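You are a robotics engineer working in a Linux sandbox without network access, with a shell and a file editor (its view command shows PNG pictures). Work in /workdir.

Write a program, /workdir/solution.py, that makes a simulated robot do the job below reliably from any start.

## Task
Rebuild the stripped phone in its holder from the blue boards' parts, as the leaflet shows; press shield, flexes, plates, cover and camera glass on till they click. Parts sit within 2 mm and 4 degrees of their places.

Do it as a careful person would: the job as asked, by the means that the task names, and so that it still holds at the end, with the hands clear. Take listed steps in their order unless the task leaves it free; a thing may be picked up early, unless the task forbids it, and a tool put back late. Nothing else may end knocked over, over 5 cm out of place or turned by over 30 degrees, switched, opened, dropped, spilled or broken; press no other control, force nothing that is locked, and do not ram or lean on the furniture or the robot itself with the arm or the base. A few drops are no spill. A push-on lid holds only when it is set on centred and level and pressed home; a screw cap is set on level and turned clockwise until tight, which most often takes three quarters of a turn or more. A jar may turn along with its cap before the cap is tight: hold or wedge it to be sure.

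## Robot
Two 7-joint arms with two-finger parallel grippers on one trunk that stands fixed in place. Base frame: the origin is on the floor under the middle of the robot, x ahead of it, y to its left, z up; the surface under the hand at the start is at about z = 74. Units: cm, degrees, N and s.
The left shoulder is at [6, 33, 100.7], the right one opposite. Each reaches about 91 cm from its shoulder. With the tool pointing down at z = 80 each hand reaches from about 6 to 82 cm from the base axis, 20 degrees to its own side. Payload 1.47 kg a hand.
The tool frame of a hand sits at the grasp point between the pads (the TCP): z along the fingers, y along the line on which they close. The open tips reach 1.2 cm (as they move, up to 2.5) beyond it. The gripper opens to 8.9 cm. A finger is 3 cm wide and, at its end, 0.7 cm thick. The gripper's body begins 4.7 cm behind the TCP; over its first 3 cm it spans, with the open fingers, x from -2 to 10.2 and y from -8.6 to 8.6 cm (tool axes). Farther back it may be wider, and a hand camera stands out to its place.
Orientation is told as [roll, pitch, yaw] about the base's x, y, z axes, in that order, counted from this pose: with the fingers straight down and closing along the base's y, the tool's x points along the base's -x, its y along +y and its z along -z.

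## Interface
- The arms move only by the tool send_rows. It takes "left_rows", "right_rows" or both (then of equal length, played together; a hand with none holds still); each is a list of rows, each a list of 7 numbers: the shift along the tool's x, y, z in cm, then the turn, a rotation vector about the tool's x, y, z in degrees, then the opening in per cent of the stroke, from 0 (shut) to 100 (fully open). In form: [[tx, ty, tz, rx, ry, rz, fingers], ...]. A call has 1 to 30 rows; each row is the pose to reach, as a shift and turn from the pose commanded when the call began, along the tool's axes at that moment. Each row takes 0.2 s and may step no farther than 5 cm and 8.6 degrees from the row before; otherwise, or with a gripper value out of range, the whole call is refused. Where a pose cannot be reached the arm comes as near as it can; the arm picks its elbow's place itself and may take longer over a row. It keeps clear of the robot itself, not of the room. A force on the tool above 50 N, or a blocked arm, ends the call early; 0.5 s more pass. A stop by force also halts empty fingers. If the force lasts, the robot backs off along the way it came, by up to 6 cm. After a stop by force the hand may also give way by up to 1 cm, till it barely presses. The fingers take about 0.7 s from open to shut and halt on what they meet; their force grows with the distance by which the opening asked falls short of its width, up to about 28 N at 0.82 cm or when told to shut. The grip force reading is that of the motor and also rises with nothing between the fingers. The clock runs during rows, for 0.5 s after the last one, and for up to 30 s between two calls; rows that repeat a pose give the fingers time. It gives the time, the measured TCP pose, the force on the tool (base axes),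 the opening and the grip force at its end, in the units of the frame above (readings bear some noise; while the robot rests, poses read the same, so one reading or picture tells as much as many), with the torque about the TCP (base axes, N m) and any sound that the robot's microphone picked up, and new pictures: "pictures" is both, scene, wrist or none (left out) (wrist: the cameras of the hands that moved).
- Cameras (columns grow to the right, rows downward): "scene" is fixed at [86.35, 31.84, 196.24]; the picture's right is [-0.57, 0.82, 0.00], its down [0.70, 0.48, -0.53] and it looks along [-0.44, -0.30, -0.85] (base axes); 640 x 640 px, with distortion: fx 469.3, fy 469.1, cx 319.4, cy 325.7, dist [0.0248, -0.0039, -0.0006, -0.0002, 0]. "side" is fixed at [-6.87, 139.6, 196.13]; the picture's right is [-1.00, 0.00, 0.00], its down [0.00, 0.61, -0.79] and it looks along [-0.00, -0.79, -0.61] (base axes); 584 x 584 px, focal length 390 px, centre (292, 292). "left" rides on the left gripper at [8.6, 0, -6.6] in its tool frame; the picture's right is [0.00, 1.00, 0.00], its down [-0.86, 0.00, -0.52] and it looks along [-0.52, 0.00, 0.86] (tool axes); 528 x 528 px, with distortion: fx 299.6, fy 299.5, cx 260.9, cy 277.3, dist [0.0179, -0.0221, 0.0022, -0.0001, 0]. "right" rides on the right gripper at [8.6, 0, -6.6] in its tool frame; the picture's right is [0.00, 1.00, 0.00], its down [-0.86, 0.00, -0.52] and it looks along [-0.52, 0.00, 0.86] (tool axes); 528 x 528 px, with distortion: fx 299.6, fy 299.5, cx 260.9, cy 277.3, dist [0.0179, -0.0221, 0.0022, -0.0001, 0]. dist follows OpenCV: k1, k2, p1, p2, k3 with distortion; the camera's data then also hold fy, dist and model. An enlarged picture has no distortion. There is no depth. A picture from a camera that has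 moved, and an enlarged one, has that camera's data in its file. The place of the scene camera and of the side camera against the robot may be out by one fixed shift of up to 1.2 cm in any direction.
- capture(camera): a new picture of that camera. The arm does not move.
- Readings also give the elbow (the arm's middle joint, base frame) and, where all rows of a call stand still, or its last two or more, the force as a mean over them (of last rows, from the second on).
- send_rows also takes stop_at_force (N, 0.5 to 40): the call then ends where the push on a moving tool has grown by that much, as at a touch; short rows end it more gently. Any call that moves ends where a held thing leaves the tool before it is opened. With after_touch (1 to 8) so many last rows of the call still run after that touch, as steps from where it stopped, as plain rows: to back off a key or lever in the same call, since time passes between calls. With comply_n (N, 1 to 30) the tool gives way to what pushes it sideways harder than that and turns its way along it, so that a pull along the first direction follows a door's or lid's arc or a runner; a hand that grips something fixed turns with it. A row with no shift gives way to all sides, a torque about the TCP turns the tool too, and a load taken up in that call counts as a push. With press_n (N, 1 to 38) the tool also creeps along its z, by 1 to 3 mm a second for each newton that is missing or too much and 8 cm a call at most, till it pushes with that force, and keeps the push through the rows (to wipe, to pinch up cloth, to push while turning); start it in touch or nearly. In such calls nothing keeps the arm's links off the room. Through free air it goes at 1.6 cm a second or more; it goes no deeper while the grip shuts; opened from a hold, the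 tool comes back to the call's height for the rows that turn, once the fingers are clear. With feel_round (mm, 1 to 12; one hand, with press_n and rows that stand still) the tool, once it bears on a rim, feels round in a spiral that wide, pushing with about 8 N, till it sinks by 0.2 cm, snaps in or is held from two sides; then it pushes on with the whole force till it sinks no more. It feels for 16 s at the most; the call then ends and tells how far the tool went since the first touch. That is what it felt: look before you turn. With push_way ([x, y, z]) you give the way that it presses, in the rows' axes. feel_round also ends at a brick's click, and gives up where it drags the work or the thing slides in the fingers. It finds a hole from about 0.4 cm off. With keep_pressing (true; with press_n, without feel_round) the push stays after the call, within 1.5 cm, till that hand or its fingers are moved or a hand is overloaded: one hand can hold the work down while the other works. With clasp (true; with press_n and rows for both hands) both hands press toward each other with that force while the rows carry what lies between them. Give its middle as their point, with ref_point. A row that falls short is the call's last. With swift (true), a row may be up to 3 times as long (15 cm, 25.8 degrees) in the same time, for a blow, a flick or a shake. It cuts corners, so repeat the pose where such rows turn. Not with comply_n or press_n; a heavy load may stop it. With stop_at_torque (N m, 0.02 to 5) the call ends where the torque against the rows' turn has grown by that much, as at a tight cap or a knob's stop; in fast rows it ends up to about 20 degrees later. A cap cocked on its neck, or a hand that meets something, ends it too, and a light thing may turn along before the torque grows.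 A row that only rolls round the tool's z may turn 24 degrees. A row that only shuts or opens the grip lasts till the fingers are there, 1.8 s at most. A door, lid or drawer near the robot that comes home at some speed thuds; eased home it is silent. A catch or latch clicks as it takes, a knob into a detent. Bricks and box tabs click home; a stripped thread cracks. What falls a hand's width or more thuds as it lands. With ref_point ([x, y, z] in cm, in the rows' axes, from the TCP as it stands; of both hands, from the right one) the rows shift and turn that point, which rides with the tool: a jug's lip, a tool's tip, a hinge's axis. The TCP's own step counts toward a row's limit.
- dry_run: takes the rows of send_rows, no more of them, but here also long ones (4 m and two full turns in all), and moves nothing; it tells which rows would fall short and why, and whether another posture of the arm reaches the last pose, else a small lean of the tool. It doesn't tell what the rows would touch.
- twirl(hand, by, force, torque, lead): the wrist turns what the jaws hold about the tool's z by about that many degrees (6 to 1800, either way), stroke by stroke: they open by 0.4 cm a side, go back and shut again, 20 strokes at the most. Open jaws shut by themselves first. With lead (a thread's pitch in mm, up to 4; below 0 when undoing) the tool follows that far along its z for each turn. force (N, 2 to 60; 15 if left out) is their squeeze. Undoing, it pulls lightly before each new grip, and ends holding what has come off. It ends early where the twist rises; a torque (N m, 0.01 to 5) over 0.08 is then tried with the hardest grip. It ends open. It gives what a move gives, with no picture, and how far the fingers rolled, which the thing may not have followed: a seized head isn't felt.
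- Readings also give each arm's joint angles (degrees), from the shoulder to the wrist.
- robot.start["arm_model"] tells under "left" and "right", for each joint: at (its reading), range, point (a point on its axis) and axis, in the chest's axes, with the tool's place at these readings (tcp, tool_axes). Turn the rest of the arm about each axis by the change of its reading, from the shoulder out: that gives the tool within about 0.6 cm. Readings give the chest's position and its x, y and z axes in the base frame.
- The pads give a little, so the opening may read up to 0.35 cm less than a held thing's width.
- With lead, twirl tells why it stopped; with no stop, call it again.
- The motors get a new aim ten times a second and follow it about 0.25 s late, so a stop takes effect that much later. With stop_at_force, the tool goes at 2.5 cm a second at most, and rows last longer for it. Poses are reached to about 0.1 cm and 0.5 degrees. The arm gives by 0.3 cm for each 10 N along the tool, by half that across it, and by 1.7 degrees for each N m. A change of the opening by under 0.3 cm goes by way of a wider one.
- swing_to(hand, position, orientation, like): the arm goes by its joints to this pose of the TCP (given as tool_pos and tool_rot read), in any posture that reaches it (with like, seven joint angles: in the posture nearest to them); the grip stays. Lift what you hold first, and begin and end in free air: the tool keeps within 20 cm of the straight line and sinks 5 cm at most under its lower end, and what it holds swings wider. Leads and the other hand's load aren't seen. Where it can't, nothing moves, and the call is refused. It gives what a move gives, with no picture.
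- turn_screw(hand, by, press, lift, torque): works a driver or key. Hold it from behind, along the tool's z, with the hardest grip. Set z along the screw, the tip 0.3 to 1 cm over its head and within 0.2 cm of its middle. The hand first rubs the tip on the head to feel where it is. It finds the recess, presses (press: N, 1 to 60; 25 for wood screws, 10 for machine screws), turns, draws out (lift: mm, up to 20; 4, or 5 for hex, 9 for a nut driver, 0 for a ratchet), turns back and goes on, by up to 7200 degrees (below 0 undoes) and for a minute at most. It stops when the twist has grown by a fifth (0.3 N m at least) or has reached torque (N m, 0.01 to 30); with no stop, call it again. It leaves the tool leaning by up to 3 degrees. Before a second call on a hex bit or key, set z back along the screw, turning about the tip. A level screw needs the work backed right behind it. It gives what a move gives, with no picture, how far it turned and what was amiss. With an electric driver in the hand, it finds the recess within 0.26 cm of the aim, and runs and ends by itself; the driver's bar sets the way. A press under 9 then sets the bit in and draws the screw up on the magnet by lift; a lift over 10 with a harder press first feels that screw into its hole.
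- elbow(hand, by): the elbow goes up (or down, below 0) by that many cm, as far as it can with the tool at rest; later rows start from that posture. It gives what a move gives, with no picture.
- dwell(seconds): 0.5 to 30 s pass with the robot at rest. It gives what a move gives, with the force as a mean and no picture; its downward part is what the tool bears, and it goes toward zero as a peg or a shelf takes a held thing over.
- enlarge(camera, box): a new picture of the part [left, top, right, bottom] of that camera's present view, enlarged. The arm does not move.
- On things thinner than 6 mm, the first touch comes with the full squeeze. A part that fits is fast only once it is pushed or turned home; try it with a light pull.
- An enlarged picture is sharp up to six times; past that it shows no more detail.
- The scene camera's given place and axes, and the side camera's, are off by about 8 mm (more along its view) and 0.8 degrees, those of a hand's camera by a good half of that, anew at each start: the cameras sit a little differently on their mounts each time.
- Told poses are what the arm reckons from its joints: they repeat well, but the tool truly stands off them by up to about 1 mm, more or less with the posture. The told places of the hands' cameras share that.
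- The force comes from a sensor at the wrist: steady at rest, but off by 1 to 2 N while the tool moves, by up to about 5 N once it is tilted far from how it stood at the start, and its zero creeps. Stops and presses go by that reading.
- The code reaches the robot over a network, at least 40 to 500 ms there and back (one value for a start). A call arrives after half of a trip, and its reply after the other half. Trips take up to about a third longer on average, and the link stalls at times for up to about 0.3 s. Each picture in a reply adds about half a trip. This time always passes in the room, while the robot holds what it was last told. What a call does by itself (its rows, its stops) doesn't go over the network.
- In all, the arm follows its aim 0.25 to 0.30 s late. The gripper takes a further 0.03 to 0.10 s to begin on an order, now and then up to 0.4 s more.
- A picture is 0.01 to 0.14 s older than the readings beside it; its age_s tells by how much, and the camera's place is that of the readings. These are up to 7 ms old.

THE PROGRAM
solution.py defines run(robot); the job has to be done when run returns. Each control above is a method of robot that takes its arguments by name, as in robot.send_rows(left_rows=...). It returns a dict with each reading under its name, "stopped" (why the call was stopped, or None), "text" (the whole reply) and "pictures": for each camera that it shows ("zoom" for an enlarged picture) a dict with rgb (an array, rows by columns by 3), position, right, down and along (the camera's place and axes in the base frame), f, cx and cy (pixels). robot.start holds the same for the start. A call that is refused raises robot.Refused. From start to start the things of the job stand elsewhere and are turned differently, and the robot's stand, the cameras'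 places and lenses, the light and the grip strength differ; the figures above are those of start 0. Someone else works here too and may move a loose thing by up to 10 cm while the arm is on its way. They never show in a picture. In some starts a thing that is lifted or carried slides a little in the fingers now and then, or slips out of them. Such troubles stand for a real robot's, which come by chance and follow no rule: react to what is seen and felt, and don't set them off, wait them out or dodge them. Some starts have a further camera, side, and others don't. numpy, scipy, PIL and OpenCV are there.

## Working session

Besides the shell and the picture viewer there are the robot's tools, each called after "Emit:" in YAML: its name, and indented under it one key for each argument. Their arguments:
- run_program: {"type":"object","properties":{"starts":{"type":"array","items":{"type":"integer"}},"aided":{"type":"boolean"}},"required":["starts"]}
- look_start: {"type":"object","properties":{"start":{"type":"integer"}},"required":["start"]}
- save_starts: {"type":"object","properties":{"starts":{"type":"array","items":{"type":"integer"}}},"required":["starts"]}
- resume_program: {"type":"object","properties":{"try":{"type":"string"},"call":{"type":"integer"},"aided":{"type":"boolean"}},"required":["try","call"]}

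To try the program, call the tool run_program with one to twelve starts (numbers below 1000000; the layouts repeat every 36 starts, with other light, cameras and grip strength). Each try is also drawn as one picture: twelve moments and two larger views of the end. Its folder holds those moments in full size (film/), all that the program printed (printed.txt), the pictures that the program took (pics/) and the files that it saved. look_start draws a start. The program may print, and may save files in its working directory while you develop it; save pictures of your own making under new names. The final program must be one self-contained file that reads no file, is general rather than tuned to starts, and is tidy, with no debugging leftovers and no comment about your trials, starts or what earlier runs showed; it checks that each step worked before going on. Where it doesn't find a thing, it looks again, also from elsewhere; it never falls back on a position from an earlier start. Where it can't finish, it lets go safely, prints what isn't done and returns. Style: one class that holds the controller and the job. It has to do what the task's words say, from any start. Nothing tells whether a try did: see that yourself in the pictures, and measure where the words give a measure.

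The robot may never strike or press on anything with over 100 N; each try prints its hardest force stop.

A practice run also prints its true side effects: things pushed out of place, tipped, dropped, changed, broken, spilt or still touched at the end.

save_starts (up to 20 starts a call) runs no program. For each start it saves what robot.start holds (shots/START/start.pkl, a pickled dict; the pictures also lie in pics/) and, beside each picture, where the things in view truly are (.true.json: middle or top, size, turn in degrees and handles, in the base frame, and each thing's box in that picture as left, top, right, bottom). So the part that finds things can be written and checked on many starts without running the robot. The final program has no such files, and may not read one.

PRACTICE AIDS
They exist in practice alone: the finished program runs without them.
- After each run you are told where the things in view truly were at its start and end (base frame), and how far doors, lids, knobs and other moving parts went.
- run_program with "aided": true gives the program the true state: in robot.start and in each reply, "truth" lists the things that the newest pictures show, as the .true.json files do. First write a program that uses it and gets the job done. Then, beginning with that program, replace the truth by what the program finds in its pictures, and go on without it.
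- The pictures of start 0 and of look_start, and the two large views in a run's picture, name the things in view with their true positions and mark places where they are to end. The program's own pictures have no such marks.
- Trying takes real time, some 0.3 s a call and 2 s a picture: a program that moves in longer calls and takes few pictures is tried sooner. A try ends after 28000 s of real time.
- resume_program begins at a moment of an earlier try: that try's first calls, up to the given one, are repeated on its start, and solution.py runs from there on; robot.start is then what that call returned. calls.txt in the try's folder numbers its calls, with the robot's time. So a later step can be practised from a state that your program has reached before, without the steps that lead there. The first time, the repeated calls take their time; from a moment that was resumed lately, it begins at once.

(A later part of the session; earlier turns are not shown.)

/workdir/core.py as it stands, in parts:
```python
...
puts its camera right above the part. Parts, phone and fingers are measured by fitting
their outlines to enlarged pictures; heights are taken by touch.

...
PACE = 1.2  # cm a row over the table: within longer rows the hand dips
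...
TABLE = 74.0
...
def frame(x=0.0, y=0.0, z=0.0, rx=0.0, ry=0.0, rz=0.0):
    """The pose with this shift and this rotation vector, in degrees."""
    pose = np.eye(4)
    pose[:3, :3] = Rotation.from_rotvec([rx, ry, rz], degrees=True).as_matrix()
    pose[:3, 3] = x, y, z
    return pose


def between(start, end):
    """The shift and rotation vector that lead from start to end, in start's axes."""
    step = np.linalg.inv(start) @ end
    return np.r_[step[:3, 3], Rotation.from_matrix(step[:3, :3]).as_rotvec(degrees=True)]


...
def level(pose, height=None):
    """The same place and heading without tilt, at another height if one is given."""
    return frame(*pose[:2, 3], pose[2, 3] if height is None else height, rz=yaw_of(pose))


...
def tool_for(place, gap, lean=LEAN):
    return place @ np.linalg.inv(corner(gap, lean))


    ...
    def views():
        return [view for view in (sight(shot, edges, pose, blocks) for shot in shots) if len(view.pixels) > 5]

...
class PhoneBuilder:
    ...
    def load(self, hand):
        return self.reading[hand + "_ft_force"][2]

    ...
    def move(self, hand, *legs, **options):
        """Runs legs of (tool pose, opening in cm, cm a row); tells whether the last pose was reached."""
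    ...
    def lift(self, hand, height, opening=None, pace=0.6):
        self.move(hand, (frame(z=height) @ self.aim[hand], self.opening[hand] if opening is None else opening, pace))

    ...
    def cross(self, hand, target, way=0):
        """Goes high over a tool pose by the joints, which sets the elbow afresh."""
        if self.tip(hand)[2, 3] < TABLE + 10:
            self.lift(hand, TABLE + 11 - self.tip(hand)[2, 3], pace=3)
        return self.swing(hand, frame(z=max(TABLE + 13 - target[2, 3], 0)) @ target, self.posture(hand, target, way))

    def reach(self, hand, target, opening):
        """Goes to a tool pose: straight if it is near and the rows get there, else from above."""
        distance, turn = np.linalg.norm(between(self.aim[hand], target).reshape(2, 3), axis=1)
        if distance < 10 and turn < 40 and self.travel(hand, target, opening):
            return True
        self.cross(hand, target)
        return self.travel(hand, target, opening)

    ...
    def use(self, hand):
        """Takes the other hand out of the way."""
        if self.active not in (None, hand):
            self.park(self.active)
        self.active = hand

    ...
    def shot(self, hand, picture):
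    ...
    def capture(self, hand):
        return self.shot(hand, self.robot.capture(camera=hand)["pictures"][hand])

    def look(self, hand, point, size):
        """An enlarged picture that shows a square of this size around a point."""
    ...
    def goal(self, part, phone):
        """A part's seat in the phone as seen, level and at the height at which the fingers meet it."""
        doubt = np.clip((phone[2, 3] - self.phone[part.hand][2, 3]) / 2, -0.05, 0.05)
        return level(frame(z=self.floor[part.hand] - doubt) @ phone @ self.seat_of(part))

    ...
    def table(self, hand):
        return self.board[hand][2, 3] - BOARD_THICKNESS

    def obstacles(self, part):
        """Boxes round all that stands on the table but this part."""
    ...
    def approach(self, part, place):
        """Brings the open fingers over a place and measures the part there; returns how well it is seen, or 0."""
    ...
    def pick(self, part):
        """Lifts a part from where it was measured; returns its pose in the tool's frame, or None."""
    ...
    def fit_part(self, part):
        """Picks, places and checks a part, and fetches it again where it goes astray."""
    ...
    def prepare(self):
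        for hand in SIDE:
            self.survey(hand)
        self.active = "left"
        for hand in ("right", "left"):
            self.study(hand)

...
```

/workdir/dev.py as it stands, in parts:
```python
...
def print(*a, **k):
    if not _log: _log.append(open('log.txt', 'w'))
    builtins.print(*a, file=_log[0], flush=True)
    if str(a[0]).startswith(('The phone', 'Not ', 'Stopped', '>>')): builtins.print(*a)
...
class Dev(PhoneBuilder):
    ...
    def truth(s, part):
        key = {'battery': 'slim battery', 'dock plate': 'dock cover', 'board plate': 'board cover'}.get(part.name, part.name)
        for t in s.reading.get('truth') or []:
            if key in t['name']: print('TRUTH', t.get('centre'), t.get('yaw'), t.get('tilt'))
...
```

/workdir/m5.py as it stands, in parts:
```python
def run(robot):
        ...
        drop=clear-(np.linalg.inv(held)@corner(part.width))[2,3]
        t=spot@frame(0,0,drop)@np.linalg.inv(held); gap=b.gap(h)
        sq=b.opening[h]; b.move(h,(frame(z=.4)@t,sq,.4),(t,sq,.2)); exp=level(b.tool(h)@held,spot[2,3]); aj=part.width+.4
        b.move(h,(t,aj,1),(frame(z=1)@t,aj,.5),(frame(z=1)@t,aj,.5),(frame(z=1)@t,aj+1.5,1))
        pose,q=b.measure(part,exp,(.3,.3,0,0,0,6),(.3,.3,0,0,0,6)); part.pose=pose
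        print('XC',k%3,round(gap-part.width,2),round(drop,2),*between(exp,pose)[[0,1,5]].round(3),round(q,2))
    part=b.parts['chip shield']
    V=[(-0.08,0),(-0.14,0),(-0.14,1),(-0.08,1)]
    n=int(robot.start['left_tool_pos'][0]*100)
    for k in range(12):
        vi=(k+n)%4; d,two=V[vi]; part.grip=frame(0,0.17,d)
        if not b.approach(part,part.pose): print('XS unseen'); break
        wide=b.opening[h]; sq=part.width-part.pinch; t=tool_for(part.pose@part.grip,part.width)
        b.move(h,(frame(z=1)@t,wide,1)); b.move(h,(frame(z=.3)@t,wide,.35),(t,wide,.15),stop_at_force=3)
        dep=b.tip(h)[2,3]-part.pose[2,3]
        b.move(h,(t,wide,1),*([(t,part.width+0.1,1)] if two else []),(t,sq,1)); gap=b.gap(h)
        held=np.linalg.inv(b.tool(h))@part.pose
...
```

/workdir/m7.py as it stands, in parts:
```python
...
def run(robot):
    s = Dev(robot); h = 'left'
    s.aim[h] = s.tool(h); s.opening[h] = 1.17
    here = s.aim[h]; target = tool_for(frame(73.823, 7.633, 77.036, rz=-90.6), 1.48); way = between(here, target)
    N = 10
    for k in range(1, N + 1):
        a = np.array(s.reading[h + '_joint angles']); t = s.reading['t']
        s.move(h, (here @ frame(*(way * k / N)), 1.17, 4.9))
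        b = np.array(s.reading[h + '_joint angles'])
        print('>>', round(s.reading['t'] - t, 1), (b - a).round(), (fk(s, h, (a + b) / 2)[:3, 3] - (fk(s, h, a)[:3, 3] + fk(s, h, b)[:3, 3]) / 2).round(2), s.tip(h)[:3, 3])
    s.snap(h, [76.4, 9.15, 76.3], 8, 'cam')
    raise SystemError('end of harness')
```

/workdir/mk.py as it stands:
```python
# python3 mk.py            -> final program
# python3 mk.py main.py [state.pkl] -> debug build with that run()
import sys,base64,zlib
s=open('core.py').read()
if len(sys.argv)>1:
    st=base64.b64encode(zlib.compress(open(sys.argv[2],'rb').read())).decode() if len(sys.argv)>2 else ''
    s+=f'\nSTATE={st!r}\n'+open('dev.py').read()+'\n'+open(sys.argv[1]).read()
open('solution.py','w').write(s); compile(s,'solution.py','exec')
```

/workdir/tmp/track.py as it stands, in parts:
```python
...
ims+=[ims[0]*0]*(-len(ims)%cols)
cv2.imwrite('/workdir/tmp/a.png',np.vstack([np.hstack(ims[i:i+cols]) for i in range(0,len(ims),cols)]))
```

View /workdir/runs/037_start124/film/11_919s.png

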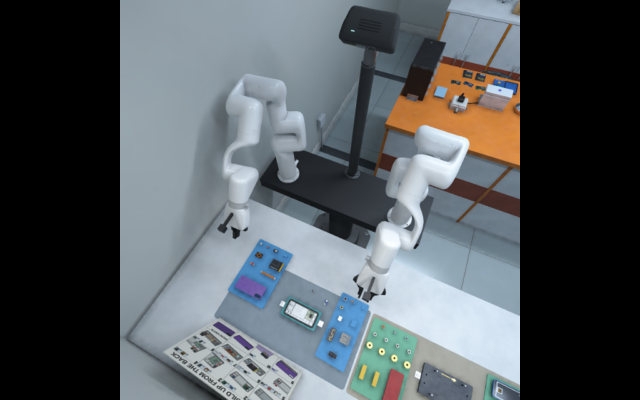

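```bash
cd /workdir && ls shots/0/pics; python3 -c "
import json; d=json.load(open('shots/0/pics/000_left.true.json')); print(str(d)[:900])"; grep -h TRUTH runs/029_start2/log.txt | awk '{print $NF}' | sort | uniq -c | head; ls runs | grep 029; grep -h '>>' runs/029*/log.txt runs/027*/log.txt runs/026*/log.txt 2>/dev/null | cut -c1-400
```

```text
000_left.json
000_left.png
000_left.true.json
000_right.json
000_right.png
000_right.true.json
000_scene.json
000_scene.png
000_scene.true.json
000_side.json
000_side.png
000_side.true.json
{'time_s': 0.0, 'things': [{'name': 'green main board', 'centre': [60.7, 19.8, 75.5], 'size': [2.7, 3.6, 0.3], 'yaw': -83.0, 'tilt': 0, 'foot_top_z': [75.3, 75.6], 'box': [266, 286, 286, 308]}, {'name': 'blue dock board', 'centre': [62.3, -21.3, 75.5], 'size': [2.3, 1.6, 0.5], 'yaw': -78.0, 'tilt': 0, 'foot_top_z': [75.3, 75.8], 'box': [3, 301, 23, 312]}, {'name': 'ear speaker', 'centre': [53.1, 20.0, 75.5], 'size': [0.9, 1.5, 0.5], 'yaw': -83.0, 'tilt': 0, 'foot_top_z': [75.3, 75.8], 'box': [276, 248, 283, 259]}, {'name': 'front camera', 'centre': [53.6, 15.9, 75.6], 'size': [0.9, 0.9, 0.5], 'yaw': -83.0, 'tilt': 0, 'foot_top_z': [75.3, 75.8], 'box': [247, 253, 254, 261]}, {'name': 'main camera', 'centre': [54.1, 11.7, 75.7], 'size': [1.3, 1.3, 0.8], 'yaw': -83.0, 'tilt': 0, 'foot_top_z': [75.3, 76.1], 'box': [215, 255, 226, 266]}, {'name': 'wide camera', 'centre': [58.0, 12.2, 75.7], '
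     53 0
      7 1
      1 10
      2 11
      1 12
      1 14
     13 180
     18 2
      6 24
      5 29
029_start11
029_start14
029_start2
029_start21
029_start25
029_start3
029_start30
029_start8
>> chip shie FAIL hield does not go home 524 | charging  FAIL  coil does not go home 289
>> chip shie FAIL hield does not go home 344 | charging  ok 117 | battery f ok 59 | long flex FAIL  flex does not go home 467
>> main boar ok 70 | dock boar FAIL board does not go home 240 | front cam ok 433 | ear speak FAIL eaker does not go home 420 | wide came FAIL amera does not go home 817 | main came FAIL amera does not go home 311 | coin moto FAIL motor does not go home 821 | headphone FAIL  jack does not go home 638 | speaker b ok 120 | battery FAIL ttery does not go home 366
>> chip shie FAIL hield does not go home 552 | charging  ok 114 | battery f ok 76 | long flex ok 69 | dock plat ok 157 | board pla ok 56 | back cove ok 72 | camera gl ok 45
>> chip shie ok 62 | charging  ok 56 | battery f ok 138 | long flex ok 66 | dock plat ok 58 | board pla ok 74 | back cove ok 77 | camera gl ok 82
>> main boar ok 88 | dock boar ok 82 | front cam ok 80 | ear speak FAIL eaker does not go home 398 | wide came ok 86 | main came FAIL amera does not go home 373 | coin moto ok 71 | headphone ok 55 | speaker b ok 84 | battery ok 70
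>> chip shie ok 56 | charging  ok 56 | battery f FAIL  flex does not go home 538 | long flex FAIL  flex does not go home 646
>> main boar ok 75 | dock boar ok 74 | front cam ok 63 | ear speak ok 79 | wide came FAIL here it can be gripped 774 | main came FAIL here it can be gripped 298 | coin moto ok 59 | headphone ok 55 | speaker b ok 78 | battery FAIL ttery does not go home 643
>> main board 0.83 FAIL board does not go home 196 | front camera -0.34 ok 41 | wide camera 0.08 ok 54 | coin motor 0.22 FAIL here it can be gripped 77 | speaker box 0.68 ok 62 | dock plate -0.32 ok 42 | back cover 0.98 FAIL cover does not go home 278
>> dock board -0.03 ok 41 | ear speaker -0.04 ok 40 | main camera 0.36 ok 70 | headphone jack 0.85 ok 59 | battery -0.02 ok 40 | charging coil 0.72 FAIL  coil does not go home 190 | long flex 0.56 ok 176 | board plate 0.03 ok 69 | camera glass 0.75 FAIL glass does not go home 201
>> main board 0.50 FAIL board does not go home 209 | front camera 0.71 ok 60 | wide camera -0.13 ok 40 | coin motor 1.14 ok 46 | speaker box -0.32 ok 40 | dock plate 0.19 FAIL plate does not go home 188 | back cover 0.04 ok 45
>> main board 1.10 ok 44 | front camera -0.08 ok 41 | wide camera 0.90 FAIL here it can be gripped 196 | coin motor 0.05 ok 170 | speaker box -0.18 ok 40 | chip shield 0.95 FAIL here it can be gripped 377 | battery flex -0.33 ok 41 | dock plate -0.00 ok 42 | board plate 9.00 FAIL plate does not go home 530 | back cover 0.14 FAIL cover does not go home 654
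>> dock board 0.82 FAIL here it can be gripped 679 | ear speaker 0.64 ok 61 | main camera 0.86 ok 85 | headphone jack 1.03 ok 44 | battery 0.70 FAIL here it can be gripped 186 | charging coil 0.45 FAIL  coil does not go home 387 | long flex 0.59 FAIL  flex does not go home 236 | board plate -0.08 ok 41 | camera glass 0.37 ok 57
>> main board 1.05 ok 71 | front camera 0.66 ok 63 | wide camera 0.82 ok 44 | coin motor 0.59 FAIL here it can be gripped 157 | speaker box 1.09 ok 44 | chip shield 0.95 FAIL hield does not go home 263 | battery flex 0.15 FAIL here it can be gripped 100 | dock plate -0.11 FAIL here it can be gripped 200 | back cover 0.97 ok 57
>> -0.08/0.3 g1.01 F9.0 tilt4 dv0.00 | -0.08/0.18 g1.01 F13.0 tilt1 dv-0.00 | 0.06/0.18 g1.01 F3.0 tilt0 dv0.02 | 0.06/0.3 g1.01 F13.8 tilt1 dv0.00 | -0.08/0.3 g1.01 F13.2 tilt4 dv-0.00 | -0.08/0.18 g1.01 F13.3 tilt2 dv-0.01 | 0.06/0.18 g1.01 F3.7 tilt1 dv-0.02 | 0.06/0.3 g1.01 F12.8 tilt0 dv-0.01
>> fitted
>> -0.08/0.3 g1.0 F13.0 tilt5 dv-0.03 | -0.08/0.18 g1.0 F13.1 tilt1 dv-0.01 | 0.06/0.18 g1.0 F13.8 tilt2 dv-0.00 | 0.06/0.3 g1.0 F14.6 tilt0 dv-0.00 | -0.08/0.3 g1.0 F12.7 tilt2 dv0.00 | -0.08/0.18 g1.0 F13.0 tilt2 dv0.04 | 0.06/0.18 g1.0 F13.7 tilt1 dv-0.02 | 0.06/0.3 g1.0 F14.8 tilt1 dv0.01
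>> fitted
>> -0.08/0.3 g1.01 F6.9 tilt4 dv0.02 | -0.08/0.18 g1.01 F13.3 tilt1 dv-0.01 | 0.06/0.18 g1.01 F3.2 tilt1 dv-0.00 | 0.06/0.3 g1.01 F4.8 tilt1 dv-0.01 | -0.08/0.3 g1.01 F5.7 tilt3 dv-0.01 | -0.08/0.18 g1.01 F13.0 tilt1 dv0.00 | 0.06/0.18 g1.01 F3.6 tilt2 dv-0.01 | 0.06/0.3 g1.01 F4.9 tilt1 dv0.01
>> fitted
>> -0.08/0.3 g0.99 F6.5 tilt4 dv0.01 | -0.08/0.18 g0.99 F12.9 tilt0 dv0.03 | 0.06/0.18 g0.99 F4.1 tilt3 dv0.00 | 0.06/0.3 g0.99 F5.8 tilt1 dv0.03 | -0.08/0.3 g0.99 F6.3 tilt6 dv0.04 | -0.08/0.18 g0.99 F14.0 tilt1 dv0.02 | 0.06/0.18 g0.99 F4.0 tilt0 dv-0.01 | 0.06/0.3 g0.99 F5.1 tilt1 dv-0.01
>> fitted
>> -0.08/0.3 g1.01 F17.7 tilt4 dv-0.01 | -0.08/0.18 g1.01 F4.5 tilt4 dv-0.01 | 0.06/0.18 g1.01 F5.7 tilt5 dv0.00 | 0.06/0.3 g1.01 F6.0 tilt0 dv0.00 | -0.08/0.3 g1.01 F7.4 tilt3 dv-0.01 | -0.08/0.18 g1.01 F15.3 tilt2 dv-0.02 | 0.06/0.18 g1.01 F3.8 tilt2 dv0.01 | 0.06/0.3 g0.97 F8.0 tilt0 dv0.00
>> fitted
>> -0.08/0.3 g1.0 F7.4 tilt4 dv-0.01 | -0.08/0.18 g1.0 F15.7 tilt2 dv0.01 | 0.06/0.18 g1.0 F4.4 tilt1 dv0.03 | 0.06/0.3 g1.0 F7.3 tilt0 dv0.00 | -0.08/0.3 g1.03 F8.3 tilt6 dv-0.01 | -0.08/0.18 g1.0 F16.1 tilt1 dv0.02 | 0.06/0.18 g1.0 F4.4 tilt1 dv-0.02 | 0.06/0.3 g1.0 F8.2 tilt0 dv-0.01
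>> fitted
```

```bash
cd /workdir && cat > m8.py <<'EOF'
def pack(sh): return {**vars(sh), 'image': np.rint(sh.image ** 2 * 255).astype('u1')}
class Data(Dev):
    def overview(s, hand):
        x, y = (s.board[hand][:2, 3] + s.phone[hand][:2, 3]) / 2
        s.cross(hand, tool_for(frame(x - 8, y, TABLE + 22, rz=-90), 0, 31)); s.lift(hand, 0, opening=0)
        r = s.robot.capture(camera=hand); s.seen = r.get('truth') or []
        return pack(s.shot(hand, r['pictures'][hand]))
    def true_of(s, part, things):
        key = {'dock plate': 'dock cover', 'board plate': 'board cover', 'battery': 'slim battery'}.get(part.name, part.name)
        return next((t for t in things or [] if key in t['name']), None)
    def drop(s, part, f):
        hand = part.hand; s.use(hand); s.clicked = False
        before = s.overview(hand)
        if not s.approach(part, part.pose): return 'noapp'
        held = s.pick(part)
        if held is None: return 'nogrip'
        try: goal = s.goal(part, s.phone[hand])
        except KeyError: goal = level(s.phone[hand]) @ frame(-4, 1, .5)
        here = s.aim[hand]; end = frame(z=1.2) @ goal @ np.linalg.inv(held); end[2, 3] = max(here[2, 3], end[2, 3]); way = between(here, end)
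        n = int(np.ceil(np.linalg.norm(way[:3]) / PACE)); k = int(f * n)
        s.move(hand, *[(here @ frame(*(way * min(j, n) / n)), s.opening[hand] if j <= k else part.width + .25, 1.3) for j in range(1, k + 5)])
        tip = s.tip(hand); after = s.overview(hand); t = s.true_of(part, s.seen); views = []
        if t:
            x, y, z = t['centre']
            for dx, dy in ((-3, -5), (-3, 5), (5, 0)):
                s.reach(hand, tool_for(frame(x + dx - 2.6, y + dy, TABLE + 6, rz=-90), 0, 31), 0)
                views.append(pack(s.look(hand, [x, y, TABLE + 1], part.size + 5)))
        pickle.dump(dict(name=part.name, before=before, after=after, truth=t, views=views, tip=tip, pedestal=part.pose, obstacles=s.obstacles(part), table=s.table(hand),
                         poses={n: p.pose for n, p in s.parts.items()}, phone=s.phone[hand], fitted=dict(s.fitted)), open(f'drop_{part.name.replace(" ", "_")}.pkl', 'wb'))
        if t: part.pose = frame(*t['centre'], rz=t['yaw'])
        return t and (t['tilt'], t['centre'][2])
def run(robot):
    QUIET[0] = True
    b = Data(robot); rng = np.random.default_rng(int(abs(robot.start['left_tool_pos'][0]) * 100) + 1); out = []
    late = robot.start['left_tool_pos'][1] * 100 % 3 < 1
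    b.prepare()
    for i, part in enumerate(b.parts.values()):
        try:
            if late and i < 10: b.fit_part(part)
            else: out.append(f'{part.name[:9]} {b.drop(part, min(rng.uniform(0, 1.05), 1))}')
        except (RuntimeError, robot.Refused) as e: out.append(part.name + ' ERR')
    print('>>', ' | '.join(out))
    raise SystemExit('end of harness')
EOF
sed -i "s/raise SystemExit('end of harness')/raise SystemError('end of harness')/" m8.py; python3 mk.py m8.py
```

```text
(no output)
```

Emit:
run_program:
  starts: [1,2,3,5,6,7,8,9]
  aided: true

```text
start 1: the program crashed; ended at 882 s after 566 calls; force stops 0; side effects: none; picture: runs/038_start1/film.png
truly, at the start (base frame, cm): green main board middle [66.5, 30.6, 75.5], turned -85.0 degrees; blue dock board middle [58.2, -6.2, 75.5], turned -116.0 degrees; ear speaker middle [58.9, 31.2, 75.5], turned -85.0 degrees; front camera middle [59.3, 27.0, 75.6], turned -85.0 degrees; main camera middle [59.6, 22.8, 75.7], turned -85.0 degrees; wide camera middle [63.5, 23.1, 75.7], turned -85.0 degrees; speaker box middle [55.8, -11.1, 75.6], turned -116.0 degrees; coin motor middle [53.8, -15.0, 75.5], turned -116.0 degrees; headphone jack middle [52.1, -18.6, 75.6], turned -116.0 degrees; slim battery middle [63.0, -10.1, 75.5], turned -116.0 degrees; charging coil middle [57.8, -19.0, 75.4], turned -116.0 degrees; chip shield middle [67.8, 24.7, 75.3], turned -85.0 degrees; long flex middle [67.5, -13.8, 75.2], turned -116.0 degrees; battery flex middle [62.0, -21.7, 75.2], turned -116.0 degrees; board cover plate middle [73.6, 30.3, 75.4], turned -85.0 degrees; dock cover plate middle [75.0, 24.6, 75.4], turned -85.0 degrees
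truly, at the end (base frame, cm): green main board middle [67.0, 26.6, 74.7], turned -87.0 degrees; blue dock board middle [62.7, -1.2, 74.2], turned -105.0 degrees; ear speaker middle [63.6, 25.3, 74.9], turned -83.0 degrees; front camera middle [65.7, 18.4, 74.3], turned 89.0 degrees; main camera middle [67.9, 18.0, 74.8], turned 180.0 degrees; speaker box middle [59.6, 0.6, 74.3], turned -176.0 degrees; slim battery middle [65.9, -1.2, 75.2], turned -98.0 degrees; charging coil middle [65.1, -4.2, 74.5], turned -100.0 degrees; chip shield middle [67.9, 24.7, 75.3], turned -77.0 degrees; long flex middle [69.4, 4.4, 75.8], turned -90.0 degrees; battery flex middle [71.2, 11.7, 75.8], turned -106.0 degrees; board cover plate middle [71.1, 20.9, 74.6], turned -88.0 degrees; dock cover plate middle [70.0, 5.1, 76.1], turned -89.0 degrees; purple back cover middle [69.5, 8.6, 76.5], turned -90.0 degrees; camera glass middle [77.2, 22.6, 75.0], turned -99.0 degrees; small blue parts board middle [70.7, 27.9, 74.6], turned -85.0 degrees
>> main boar (0, 74.7) | dock boar (0, 74.2) | front cam (180, 74.3) | ear speak (90, 74.9) | wide came (96, 76.3) | main came (88, 74.8) | coin moto (90, 74.5) | headphone (12, 76.0) | speaker b (0, 74.3) | battery (20, 75.2) | chip shie (0, 75.3) | battery f (5, 75.8) | long flex (1, 75.8) | charging  (16, 74.5) | dock plat (3, 76.1) | board pla (4, 74.6) | back cove (3, 76.5) | camera gl (21, 75.0)
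Traceback (most recent call last):
  File "solution.py", line 1227, in run
    raise SystemError('end of harness')
SystemError: end of harness

start 2: the program crashed; ended at 634 s after 497 calls; force stops 0; side effects: none; picture: runs/038_start2/film.png
truly, at the start (base frame, cm): green main board middle [64.6, 31.4, 75.5], turned -89.0 degrees; blue dock board middle [59.8, -10.6, 75.5], turned -83.0 degrees; ear speaker middle [57.1, 32.5, 75.5], turned -89.0 degrees; front camera middle [57.1, 28.3, 75.6], turned -89.0 degrees; main camera middle [57.2, 24.1, 75.7], turned -89.0 degrees; wide camera middle [61.1, 24.1, 75.7], turned -89.0 degrees; speaker box middle [60.5, -16.0, 75.6], turned -83.0 degrees; coin motor middle [61.0, -20.4, 75.5], turned -83.0 degrees; headphone jack middle [61.5, -24.3, 75.6], turned -83.0 degrees; slim battery middle [65.9, -11.3, 75.5], turned -83.0 degrees; charging coil middle [66.5, -21.5, 75.4], turned -83.0 degrees; chip shield middle [65.5, 25.4, 75.3], turned -89.0 degrees; long flex middle [71.7, -11.8, 75.2], turned -83.0 degrees; battery flex middle [71.5, -21.5, 75.2], turned -83.0 degrees; board cover plate middle [71.6, 30.7, 75.4], turned -89.0 degrees; dock cover plate middle [72.7, 24.9, 75.4], turned -89.0 degrees
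truly, at the end (base frame, cm): green main board middle [73.7, 12.3, 75.8], turned -90.0 degrees; main camera middle [76.5, 14.3, 76.0], turned -90.0 degrees; wide camera middle [76.5, 12.7, 76.0], turned -90.0 degrees; slim battery middle [74.2, 7.7, 75.9], turned -90.0 degrees; charging coil middle [66.4, -21.3, 75.4], turned -83.0 degrees; battery flex middle [71.9, 7.9, 76.0], turned -34.0 degrees; board cover plate middle [73.6, 13.5, 76.6], turned -92.0 degrees; dock cover plate middle [72.8, 22.6, 74.6], turned -88.0 degrees; purple back cover middle [74.4, 8.2, 76.7], turned -89.0 degrees; camera glass middle [78.0, 19.2, 74.2], turned 135.0 degrees; stripped phone middle [74.5, 8.5, 75.9], turned -90.0 degrees; small blue parts board middle [68.6, 28.5, 74.6], turned -89.0 degrees; end stop middle [83.0, 40.3, 75.5], turned -90.0 degrees; thumb nut middle [73.2, 39.5, 75.2], turned -90.0 degrees; leaflet middle [102.9, 11.1, 87.3], turned -90.0 degrees; stop sleeve middle [68.5, 40.1, 75.3], turned -90.0 degrees
>> chip shie (14, 76.4) | battery f (11, 76.0) | long flex (0, 76.4) | charging  (0, 75.4) | dock plat (0, 74.6) | board pla (14, 76.5) | back cove (4, 76.7) | camera gl (0, 74.2)
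Traceback (most recent call last):
  File "solution.py", line 1227, in run
    raise SystemError('end of harness')
SystemError: end of harness

start 3: the program crashed; ended at 705 s after 486 calls; force stops 0; side effects: none; picture: runs/038_start3/film.png
truly, at the start (base frame, cm): green main board middle [66.5, 30.5, 75.5], turned -92.0 degrees; blue dock board middle [55.1, -8.7, 75.5], turned -82.0 degrees; ear speaker middle [59.0, 32.0, 75.5], turned -92.0 degrees; front camera middle [58.9, 27.8, 75.6], turned -92.0 degrees; main camera middle [58.8, 23.6, 75.7], turned -92.0 degrees; wide camera middle [62.6, 23.4, 75.7], turned -92.0 degrees; speaker box middle [55.8, -14.1, 75.6], turned -82.0 degrees; coin motor middle [56.3, -18.4, 75.5], turned -82.0 degrees; headphone jack middle [56.9, -22.4, 75.6], turned -82.0 degrees; slim battery middle [61.2, -9.3, 75.5], turned -82.0 degrees; charging coil middle [61.8, -19.5, 75.4], turned -82.0 degrees; chip shield middle [67.1, 24.5, 75.3], turned -92.0 degrees; long flex middle [67.0, -9.7, 75.2], turned -82.0 degrees; battery flex middle [66.9, -19.4, 75.2], turned -82.0 degrees; board cover plate middle [73.4, 29.5, 75.4], turned -92.0 degrees; dock cover plate middle [74.3, 23.7, 75.4], turned -92.0 degrees
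truly, at the end (base frame, cm): green main board middle [68.7, 12.4, 75.8], turned -90.0 degrees; blue dock board middle [69.5, 3.3, 75.9], turned -90.0 degrees; ear speaker middle [69.3, 14.4, 75.9], turned -90.0 degrees; front camera middle [67.5, 14.5, 75.9], turned -90.0 degrees; main camera middle [71.5, 14.2, 76.0], turned -91.0 degrees; wide camera middle [71.5, 12.8, 76.0], turned -90.0 degrees; speaker box middle [67.5, 3.3, 75.9], turned -90.0 degrees; slim battery middle [69.2, 7.7, 75.9], turned -90.0 degrees; charging coil middle [65.9, -3.4, 74.4], turned -84.0 degrees; chip shield middle [65.9, 17.9, 74.1], turned 94.0 degrees; long flex middle [69.4, 4.5, 76.2], turned -88.0 degrees; battery flex middle [66.6, -16.4, 74.6], turned -66.0 degrees; board cover plate middle [70.2, 18.9, 74.6], turned -91.0 degrees; dock cover plate middle [76.2, 11.5, 74.8], turned -82.0 degrees; purple back cover middle [71.2, 3.9, 76.1], turned -87.0 degrees; camera glass middle [78.1, 23.3, 74.7], turned -93.0 degrees
>> chip shie (161, 74.4) | battery f (10, 74.6) | long flex (3, 76.2) | charging  (11, 74.4) | dock plat (15, 74.8) | board pla (12, 74.6) | back cove None | camera gl (0, 74.7)
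Traceback (most recent call last):
  File "solution.py", line 1227, in run
    raise SystemError('end of harness')
SystemError: end of harness

start 5: the program crashed; ended at 784 s after 543 calls; force stops 0; side effects: none; picture: runs/038_start5/film.png
truly, at the start (base frame, cm): green main board middle [61.0, 29.2, 75.5], turned -84.0 degrees; blue dock board middle [47.4, -10.6, 75.5], turned -89.0 degrees; ear speaker middle [53.4, 29.5, 75.5], turned -84.0 degrees; front camera middle [53.9, 25.4, 75.6], turned -84.0 degrees; main camera middle [54.4, 21.2, 75.7], turned -84.0 degrees; wide camera middle [58.3, 21.6, 75.7], turned -84.0 degrees; speaker box middle [47.5, -16.0, 75.6], turned -89.0 degrees; coin motor middle [47.6, -20.4, 75.5], turned -89.0 degrees; headphone jack middle [47.7, -24.4, 75.6], turned -89.0 degrees; slim battery middle [53.5, -11.9, 75.5], turned -89.0 degrees; charging coil middle [52.9, -22.1, 75.4], turned -89.0 degrees; chip shield middle [62.5, 23.3, 75.3], turned -84.0 degrees; long flex middle [59.2, -13.0, 75.2], turned -89.0 degrees; battery flex middle [58.0, -22.6, 75.2], turned -89.0 degrees; board cover plate middle [68.1, 29.2, 75.4], turned -84.0 degrees; dock cover plate middle [69.7, 23.5, 75.4], turned -84.0 degrees
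truly, at the end (base frame, cm): green main board middle [66.3, 18.4, 74.2], turned -83.0 degrees; blue dock board middle [52.6, -6.8, 74.5], turned -73.0 degrees; ear speaker middle [61.8, 21.7, 74.7], turned -86.0 degrees; front camera middle [56.0, 23.6, 74.8], turned -89.0 degrees; main camera middle [71.1, 15.8, 76.0], turned -47.0 degrees; wide camera middle [62.4, 16.3, 74.4], turned -82.0 degrees; speaker box middle [64.0, 0.1, 74.3], turned -98.0 degrees; coin motor middle [70.9, 4.0, 76.1], turned -88.0 degrees; headphone jack middle [52.0, -19.2, 74.8], turned -93.0 degrees; slim battery middle [57.8, -6.1, 74.6], turned -90.0 degrees; charging coil middle [58.2, -11.6, 75.1], turned -84.0 degrees; chip shield middle [66.4, 17.9, 74.5], turned -86.0 degrees; long flex middle [60.8, -10.0, 74.5], turned -90.0 degrees; battery flex middle [60.7, -15.2, 74.6], turned -90.0 degrees; board cover plate middle [68.3, 23.1, 75.4], turned -87.0 degrees; dock cover plate middle [69.9, 18.5, 74.9], turned -65.0 degrees
>> main boar (0, 74.2) | dock boar (14, 74.5) | front cam (0, 74.8) | ear speak (0, 74.7) | wide came (0, 74.4) | main came (18, 76.0) | coin moto (23, 76.1) | headphone (0, 74.8) | speaker b (0, 74.3) | battery (6, 74.6) | chip shie (1, 74.5) | battery f (10, 74.6) | long flex (3, 74.5) | charging  (31, 75.1) | dock plat (21, 74.9) | board pla (0, 75.4) | back cove None | camera gl None
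Traceback (most recent call last):
  File "solution.py", line 1227, in run
    raise SystemError('end of harness')
SystemError: end of harness

start 6: the program crashed; ended at 731 s after 476 calls; force stops 0; side effects: none; picture: runs/038_start6/film.png
truly, at the start (base frame, cm): green main board middle [65.7, 30.9, 75.5], turned -91.0 degrees; blue dock board middle [55.4, -13.9, 75.5], turned -70.0 degrees; ear speaker middle [58.3, 32.2, 75.5], turned -91.0 degrees; front camera middle [58.2, 28.0, 75.6], turned -91.0 degrees; main camera middle [58.1, 23.8, 75.7], turned -91.0 degrees; wide camera middle [62.0, 23.7, 75.7], turned -91.0 degrees; speaker box middle [57.2, -18.9, 75.6], turned -70.0 degrees; coin motor middle [58.7, -23.1, 75.5], turned -70.0 degrees; headphone jack middle [60.1, -26.9, 75.6], turned -70.0 degrees; slim battery middle [61.5, -13.2, 75.5], turned -70.0 degrees; charging coil middle [64.3, -23.0, 75.4], turned -70.0 degrees; chip shield middle [66.4, 24.9, 75.3], turned -91.0 degrees; long flex middle [67.3, -12.3, 75.2], turned -70.0 degrees; battery flex middle [69.2, -21.9, 75.2], turned -70.0 degrees; board cover plate middle [72.7, 29.9, 75.4], turned -91.0 degrees; dock cover plate middle [73.6, 24.1, 75.4], turned -91.0 degrees
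truly, at the end (base frame, cm): green main board middle [68.7, 12.4, 75.8], turned -90.0 degrees; blue dock board middle [69.6, 3.3, 75.9], turned -90.0 degrees; ear speaker middle [69.3, 14.4, 75.9], turned -90.0 degrees; front camera middle [67.5, 14.4, 75.9], turned -90.0 degrees; main camera middle [71.5, 14.3, 76.0], turned -90.0 degrees; wide camera middle [71.5, 12.7, 76.0], turned -90.0 degrees; speaker box middle [67.5, 3.2, 75.9], turned -90.0 degrees; coin motor middle [71.6, 3.9, 75.9], turned -88.0 degrees; headphone jack middle [71.5, 2.7, 75.9], turned -90.0 degrees; slim battery middle [69.2, 7.7, 75.9], turned -90.0 degrees; charging coil middle [66.9, -3.3, 74.1], turned -83.0 degrees; chip shield middle [68.3, 17.1, 75.0], turned -94.0 degrees; long flex middle [69.2, 2.1, 76.0], turned -80.0 degrees; battery flex middle [67.7, 10.5, 76.3], turned -162.0 degrees; board cover plate middle [71.2, 21.6, 75.0], turned -98.0 degrees; dock cover plate middle [73.6, 24.2, 75.4], turned -90.0 degrees
>> chip shie (66, 75.0) | battery f (1, 76.4) | long flex (19, 76.0) | charging  (0, 74.1) | dock plat (0, 75.4) | board pla (25, 75.0) | back cove None | camera gl None
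Traceback (most recent call last):
  File "solution.py", line 1227, in run
    raise SystemError('end of harness')
SystemError: end of harness

start 7: the program crashed; ended at 614 s after 487 calls; force stops 0; side effects: none; picture: runs/038_start7/film.png
truly, at the start (base frame, cm): green main board middle [66.6, 31.2, 75.5], turned -93.0 degrees; blue dock board middle [56.0, -12.7, 75.5], turned -80.0 degrees; ear speaker middle [59.1, 32.7, 75.5], turned -93.0 degrees; front camera middle [58.9, 28.5, 75.6], turned -93.0 degrees; main camera middle [58.7, 24.4, 75.7], turned -93.0 degrees; wide camera middle [62.6, 24.2, 75.7], turned -93.0 degrees; speaker box middle [56.9, -18.0, 75.6], turned -80.0 degrees; coin motor middle [57.6, -22.3, 75.5], turned -80.0 degrees; headphone jack middle [58.3, -26.3, 75.6], turned -80.0 degrees; slim battery middle [62.1, -13.0, 75.5], turned -80.0 degrees; charging coil middle [63.1, -23.2, 75.4], turned -80.0 degrees; chip shield middle [67.1, 25.1, 75.3], turned -93.0 degrees; long flex middle [67.9, -13.2, 75.2], turned -80.0 degrees; battery flex middle [68.2, -22.9, 75.2], turned -80.0 degrees; board cover plate middle [73.5, 30.0, 75.4], turned -93.0 degrees; dock cover plate middle [74.2, 24.2, 75.4], turned -93.0 degrees
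truly, at the end (base frame, cm): green main board middle [68.8, 12.3, 75.8], turned -90.0 degrees; blue dock board middle [69.6, 3.2, 75.9], turned -90.0 degrees; ear speaker middle [69.3, 14.4, 75.9], turned -90.0 degrees; front camera middle [67.5, 14.4, 75.9], turned -90.0 degrees; main camera middle [71.5, 14.2, 76.0], turned -90.0 degrees; wide camera middle [71.5, 12.7, 76.0], turned -90.0 degrees; speaker box middle [67.5, 3.2, 75.9], turned -90.0 degrees; slim battery middle [69.2, 7.7, 75.9], turned -90.0 degrees; charging coil middle [68.1, 6.9, 76.2], turned -94.0 degrees; chip shield middle [68.6, 14.0, 76.3], turned -78.0 degrees; long flex middle [68.7, -2.5, 74.9], turned -70.0 degrees; board cover plate middle [70.7, 18.9, 74.5], turned -90.0 degrees; dock cover plate middle [71.1, 10.2, 76.2], turned -90.0 degrees; purple back cover middle [72.0, 0.4, 75.7], turned -91.0 degrees; camera glass middle [80.8, 27.4, 75.5], turned -97.0 degrees; small blue parts board middle [70.4, 28.0, 74.6], turned -93.0 degrees
>> chip shie (13, 76.3) | battery f (40, 75.1) | long flex (11, 74.9) | charging  (0, 76.2) | dock plat (0, 76.2) | board pla (11, 74.5) | back cove None | camera gl (0, 75.5)
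Traceback (most recent call last):
  File "solution.py", line 1227, in run
    raise SystemError('end of harness')
SystemError: end of harness

start 8: the program crashed; ended at 701 s after 553 calls; force stops 0; side effects: none; picture: runs/038_start8/film.png
truly, at the start (base frame, cm): green main board middle [64.8, 24.8, 75.5], turned -87.0 degrees; blue dock board middle [62.9, -14.1, 75.5], turned -107.0 degrees; ear speaker middle [57.3, 25.5, 75.5], turned -87.0 degrees; front camera middle [57.5, 21.3, 75.6], turned -87.0 degrees; main camera middle [57.8, 17.1, 75.7], turned -87.0 degrees; wide camera middle [61.7, 17.4, 75.7], turned -87.0 degrees; speaker box middle [61.3, -19.3, 75.6], turned -107.0 degrees; coin motor middle [60.0, -23.5, 75.5], turned -107.0 degrees; headphone jack middle [58.8, -27.3, 75.6], turned -107.0 degrees; slim battery middle [68.2, -17.2, 75.5], turned -107.0 degrees; charging coil middle [64.5, -26.8, 75.4], turned -107.0 degrees; chip shield middle [66.0, 18.8, 75.3], turned -87.0 degrees; long flex middle [73.3, -20.1, 75.2], turned -107.0 degrees; battery flex middle [69.1, -28.8, 75.2], turned -107.0 degrees; board cover plate middle [71.9, 24.4, 75.4], turned -87.0 degrees; dock cover plate middle [73.2, 18.6, 75.4], turned -87.0 degrees
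truly, at the end (base frame, cm): green main board middle [70.1, 14.3, 74.4], turned -90.0 degrees; blue dock board middle [65.9, -10.5, 74.2], turned -91.0 degrees; ear speaker middle [59.9, 23.0, 74.7], turned -86.0 degrees; front camera middle [65.3, 15.4, 74.8], turned -87.0 degrees; main camera middle [69.4, 13.9, 75.1], turned 53.0 degrees; wide camera middle [68.7, 12.1, 74.4], turned -120.0 degrees; speaker box middle [63.9, -15.4, 74.8], turned -109.0 degrees; headphone jack middle [64.5, -13.4, 74.9], turned -49.0 degrees; slim battery middle [71.3, -7.4, 75.0], turned -89.0 degrees; charging coil middle [65.9, -22.1, 74.6], turned -105.0 degrees; chip shield middle [74.8, 8.2, 76.0], turned -82.0 degrees; long flex middle [74.2, -4.6, 75.3], turned -89.0 degrees; battery flex middle [70.2, -21.9, 74.6], turned -105.0 degrees; board cover plate middle [71.9, 22.4, 75.3], turned -86.0 degrees; dock cover plate middle [73.2, 17.4, 75.2], turned -86.0 degrees; purple back cover middle [79.1, -18.4, 75.6], turned -109.0 degrees
>> main boar (11, 74.4) | dock boar (0, 74.2) | front cam (0, 74.8) | ear speak (0, 74.7) | wide came (103, 74.7) | main came (93, 75.1) | coin moto (90, 74.5) | headphone (0, 76.0) | speaker b (0, 74.8) | battery (14, 75.0) | chip shie (0, 76.0) | battery f (10, 74.6) | long flex (15, 75.3) | charging  (0, 74.6) | dock plat (29, 75.2) | board pla (19, 75.3) | back cove (10, 75.6) | camera gl None
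Traceback (most recent call last):
  File "solution.py", line 1227, in run
    raise SystemError('end of harness')
SystemError: end of harness

start 9: the program crashed; ended at 684 s after 540 calls; force stops 0; side effects: none; picture: runs/038_start9/film.png
truly, at the start (base frame, cm): green main board middle [60.7, 31.2, 75.5], turned -88.0 degrees; blue dock board middle [59.3, -5.0, 75.5], turned -103.0 degrees; ear speaker middle [53.1, 32.1, 75.5], turned -88.0 degrees; front camera middle [53.3, 27.9, 75.6], turned -88.0 degrees; main camera middle [53.5, 23.7, 75.7], turned -88.0 degrees; wide camera middle [57.4, 23.9, 75.7], turned -88.0 degrees; speaker box middle [58.1, -10.2, 75.6], turned -103.0 degrees; coin motor middle [57.2, -14.5, 75.5], turned -103.0 degrees; headphone jack middle [56.3, -18.4, 75.6], turned -103.0 degrees; slim battery middle [64.9, -7.6, 75.5], turned -103.0 degrees; charging coil middle [62.0, -17.4, 75.4], turned -103.0 degrees; chip shield middle [61.7, 25.2, 75.3], turned -88.0 degrees; long flex middle [70.2, -10.0, 75.2], turned -103.0 degrees; battery flex middle [66.7, -19.1, 75.2], turned -103.0 degrees; board cover plate middle [67.7, 30.7, 75.4], turned -88.0 degrees; dock cover plate middle [68.9, 24.9, 75.4], turned -88.0 degrees
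truly, at the end (base frame, cm): green main board middle [67.4, 16.6, 75.6], turned -89.0 degrees; blue dock board middle [63.8, -1.5, 74.2], turned -99.0 degrees; ear speaker middle [63.3, 21.2, 74.2], turned -98.0 degrees; front camera middle [65.0, 17.5, 74.3], turned -34.0 degrees; main camera middle [55.9, 23.6, 74.9], turned -75.0 degrees; wide camera middle [60.7, 20.8, 74.5], turned -9.0 degrees; speaker box middle [67.1, 2.3, 76.1], turned -90.0 degrees; coin motor middle [69.3, 1.0, 75.8], turned -93.0 degrees; slim battery middle [68.8, 6.6, 76.1], turned -91.0 degrees; charging coil middle [62.9, -14.0, 74.6], turned -101.0 degrees; chip shield middle [69.6, 13.1, 75.9], turned -127.0 degrees; long flex middle [70.1, -9.9, 75.2], turned -102.0 degrees; battery flex middle [67.6, -11.7, 74.6], turned -102.0 degrees; board cover plate middle [68.0, 25.7, 75.4], turned -89.0 degrees; dock cover plate middle [69.8, 6.0, 76.4], turned -90.0 degrees; purple back cover middle [73.7, -1.0, 75.7], turned -108.0 degrees
>> main boar (13, 75.6) | dock boar (0, 74.2) | front cam (0, 74.3) | ear speak (0, 74.2) | wide came (135, 74.5) | main came (180, 74.9) | coin moto (23, 75.8) | headphone (180, 74.3) | speaker b (0, 76.1) | battery (0, 76.1) | chip shie (9, 75.9) | battery f (10, 74.6) | long flex (0, 75.2) | charging  (0, 74.6) | dock plat (0, 76.4) | board pla (0, 75.4) | back cove None | camera gl None
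Traceback (most recent call last):
  File "solution.py", line 1227, in run
    raise SystemError('end of harness')
SystemError: end of harness
```

```bash
cd /workdir; ls runs/038_*/drop_*.pkl | wc -l; cat > tmp/dv.py <<'EOF'
# montage of first close view of each drop whose truth tilt passes a filter
import sys,glob,pickle,cv2,numpy as np
lo,hi=float(sys.argv[1]),float(sys.argv[2]); ims=[]; N=260
for f in sorted(glob.glob('/workdir/runs/038_*/drop_*.pkl')):
    d=pickle.load(open(f,'rb')); t=d['truth']
    if not t or not lo<=t['tilt']<=hi: continue
    for k in (0,2):
        im=d['views'][k]['image']; c=im.shape[0]//2; r=int(c*0.62)
        im=cv2.resize(((im[c-r:c+r,c-r:c+r]/255.)**.7*255).astype('u1')[...,::-1].copy(),(N,N),interpolation=cv2.INTER_AREA)
        cv2.putText(im,f"{f.split('/')[-2][9:]} {d['name'][:11]} {t['tilt']}",(3,14),0,.5,(0,255,255),1); ims.append(im)
cols=6; ims+=[ims[0]*0]*(-len(ims)%cols)
cv2.imwrite('/workdir/tmp/a.png',np.vstack([np.hstack(ims[i:i+cols]) for i in range(0,len(ims),cols)]))
EOF
python3 tmp/dv.py 28 180
```

```text
104
```

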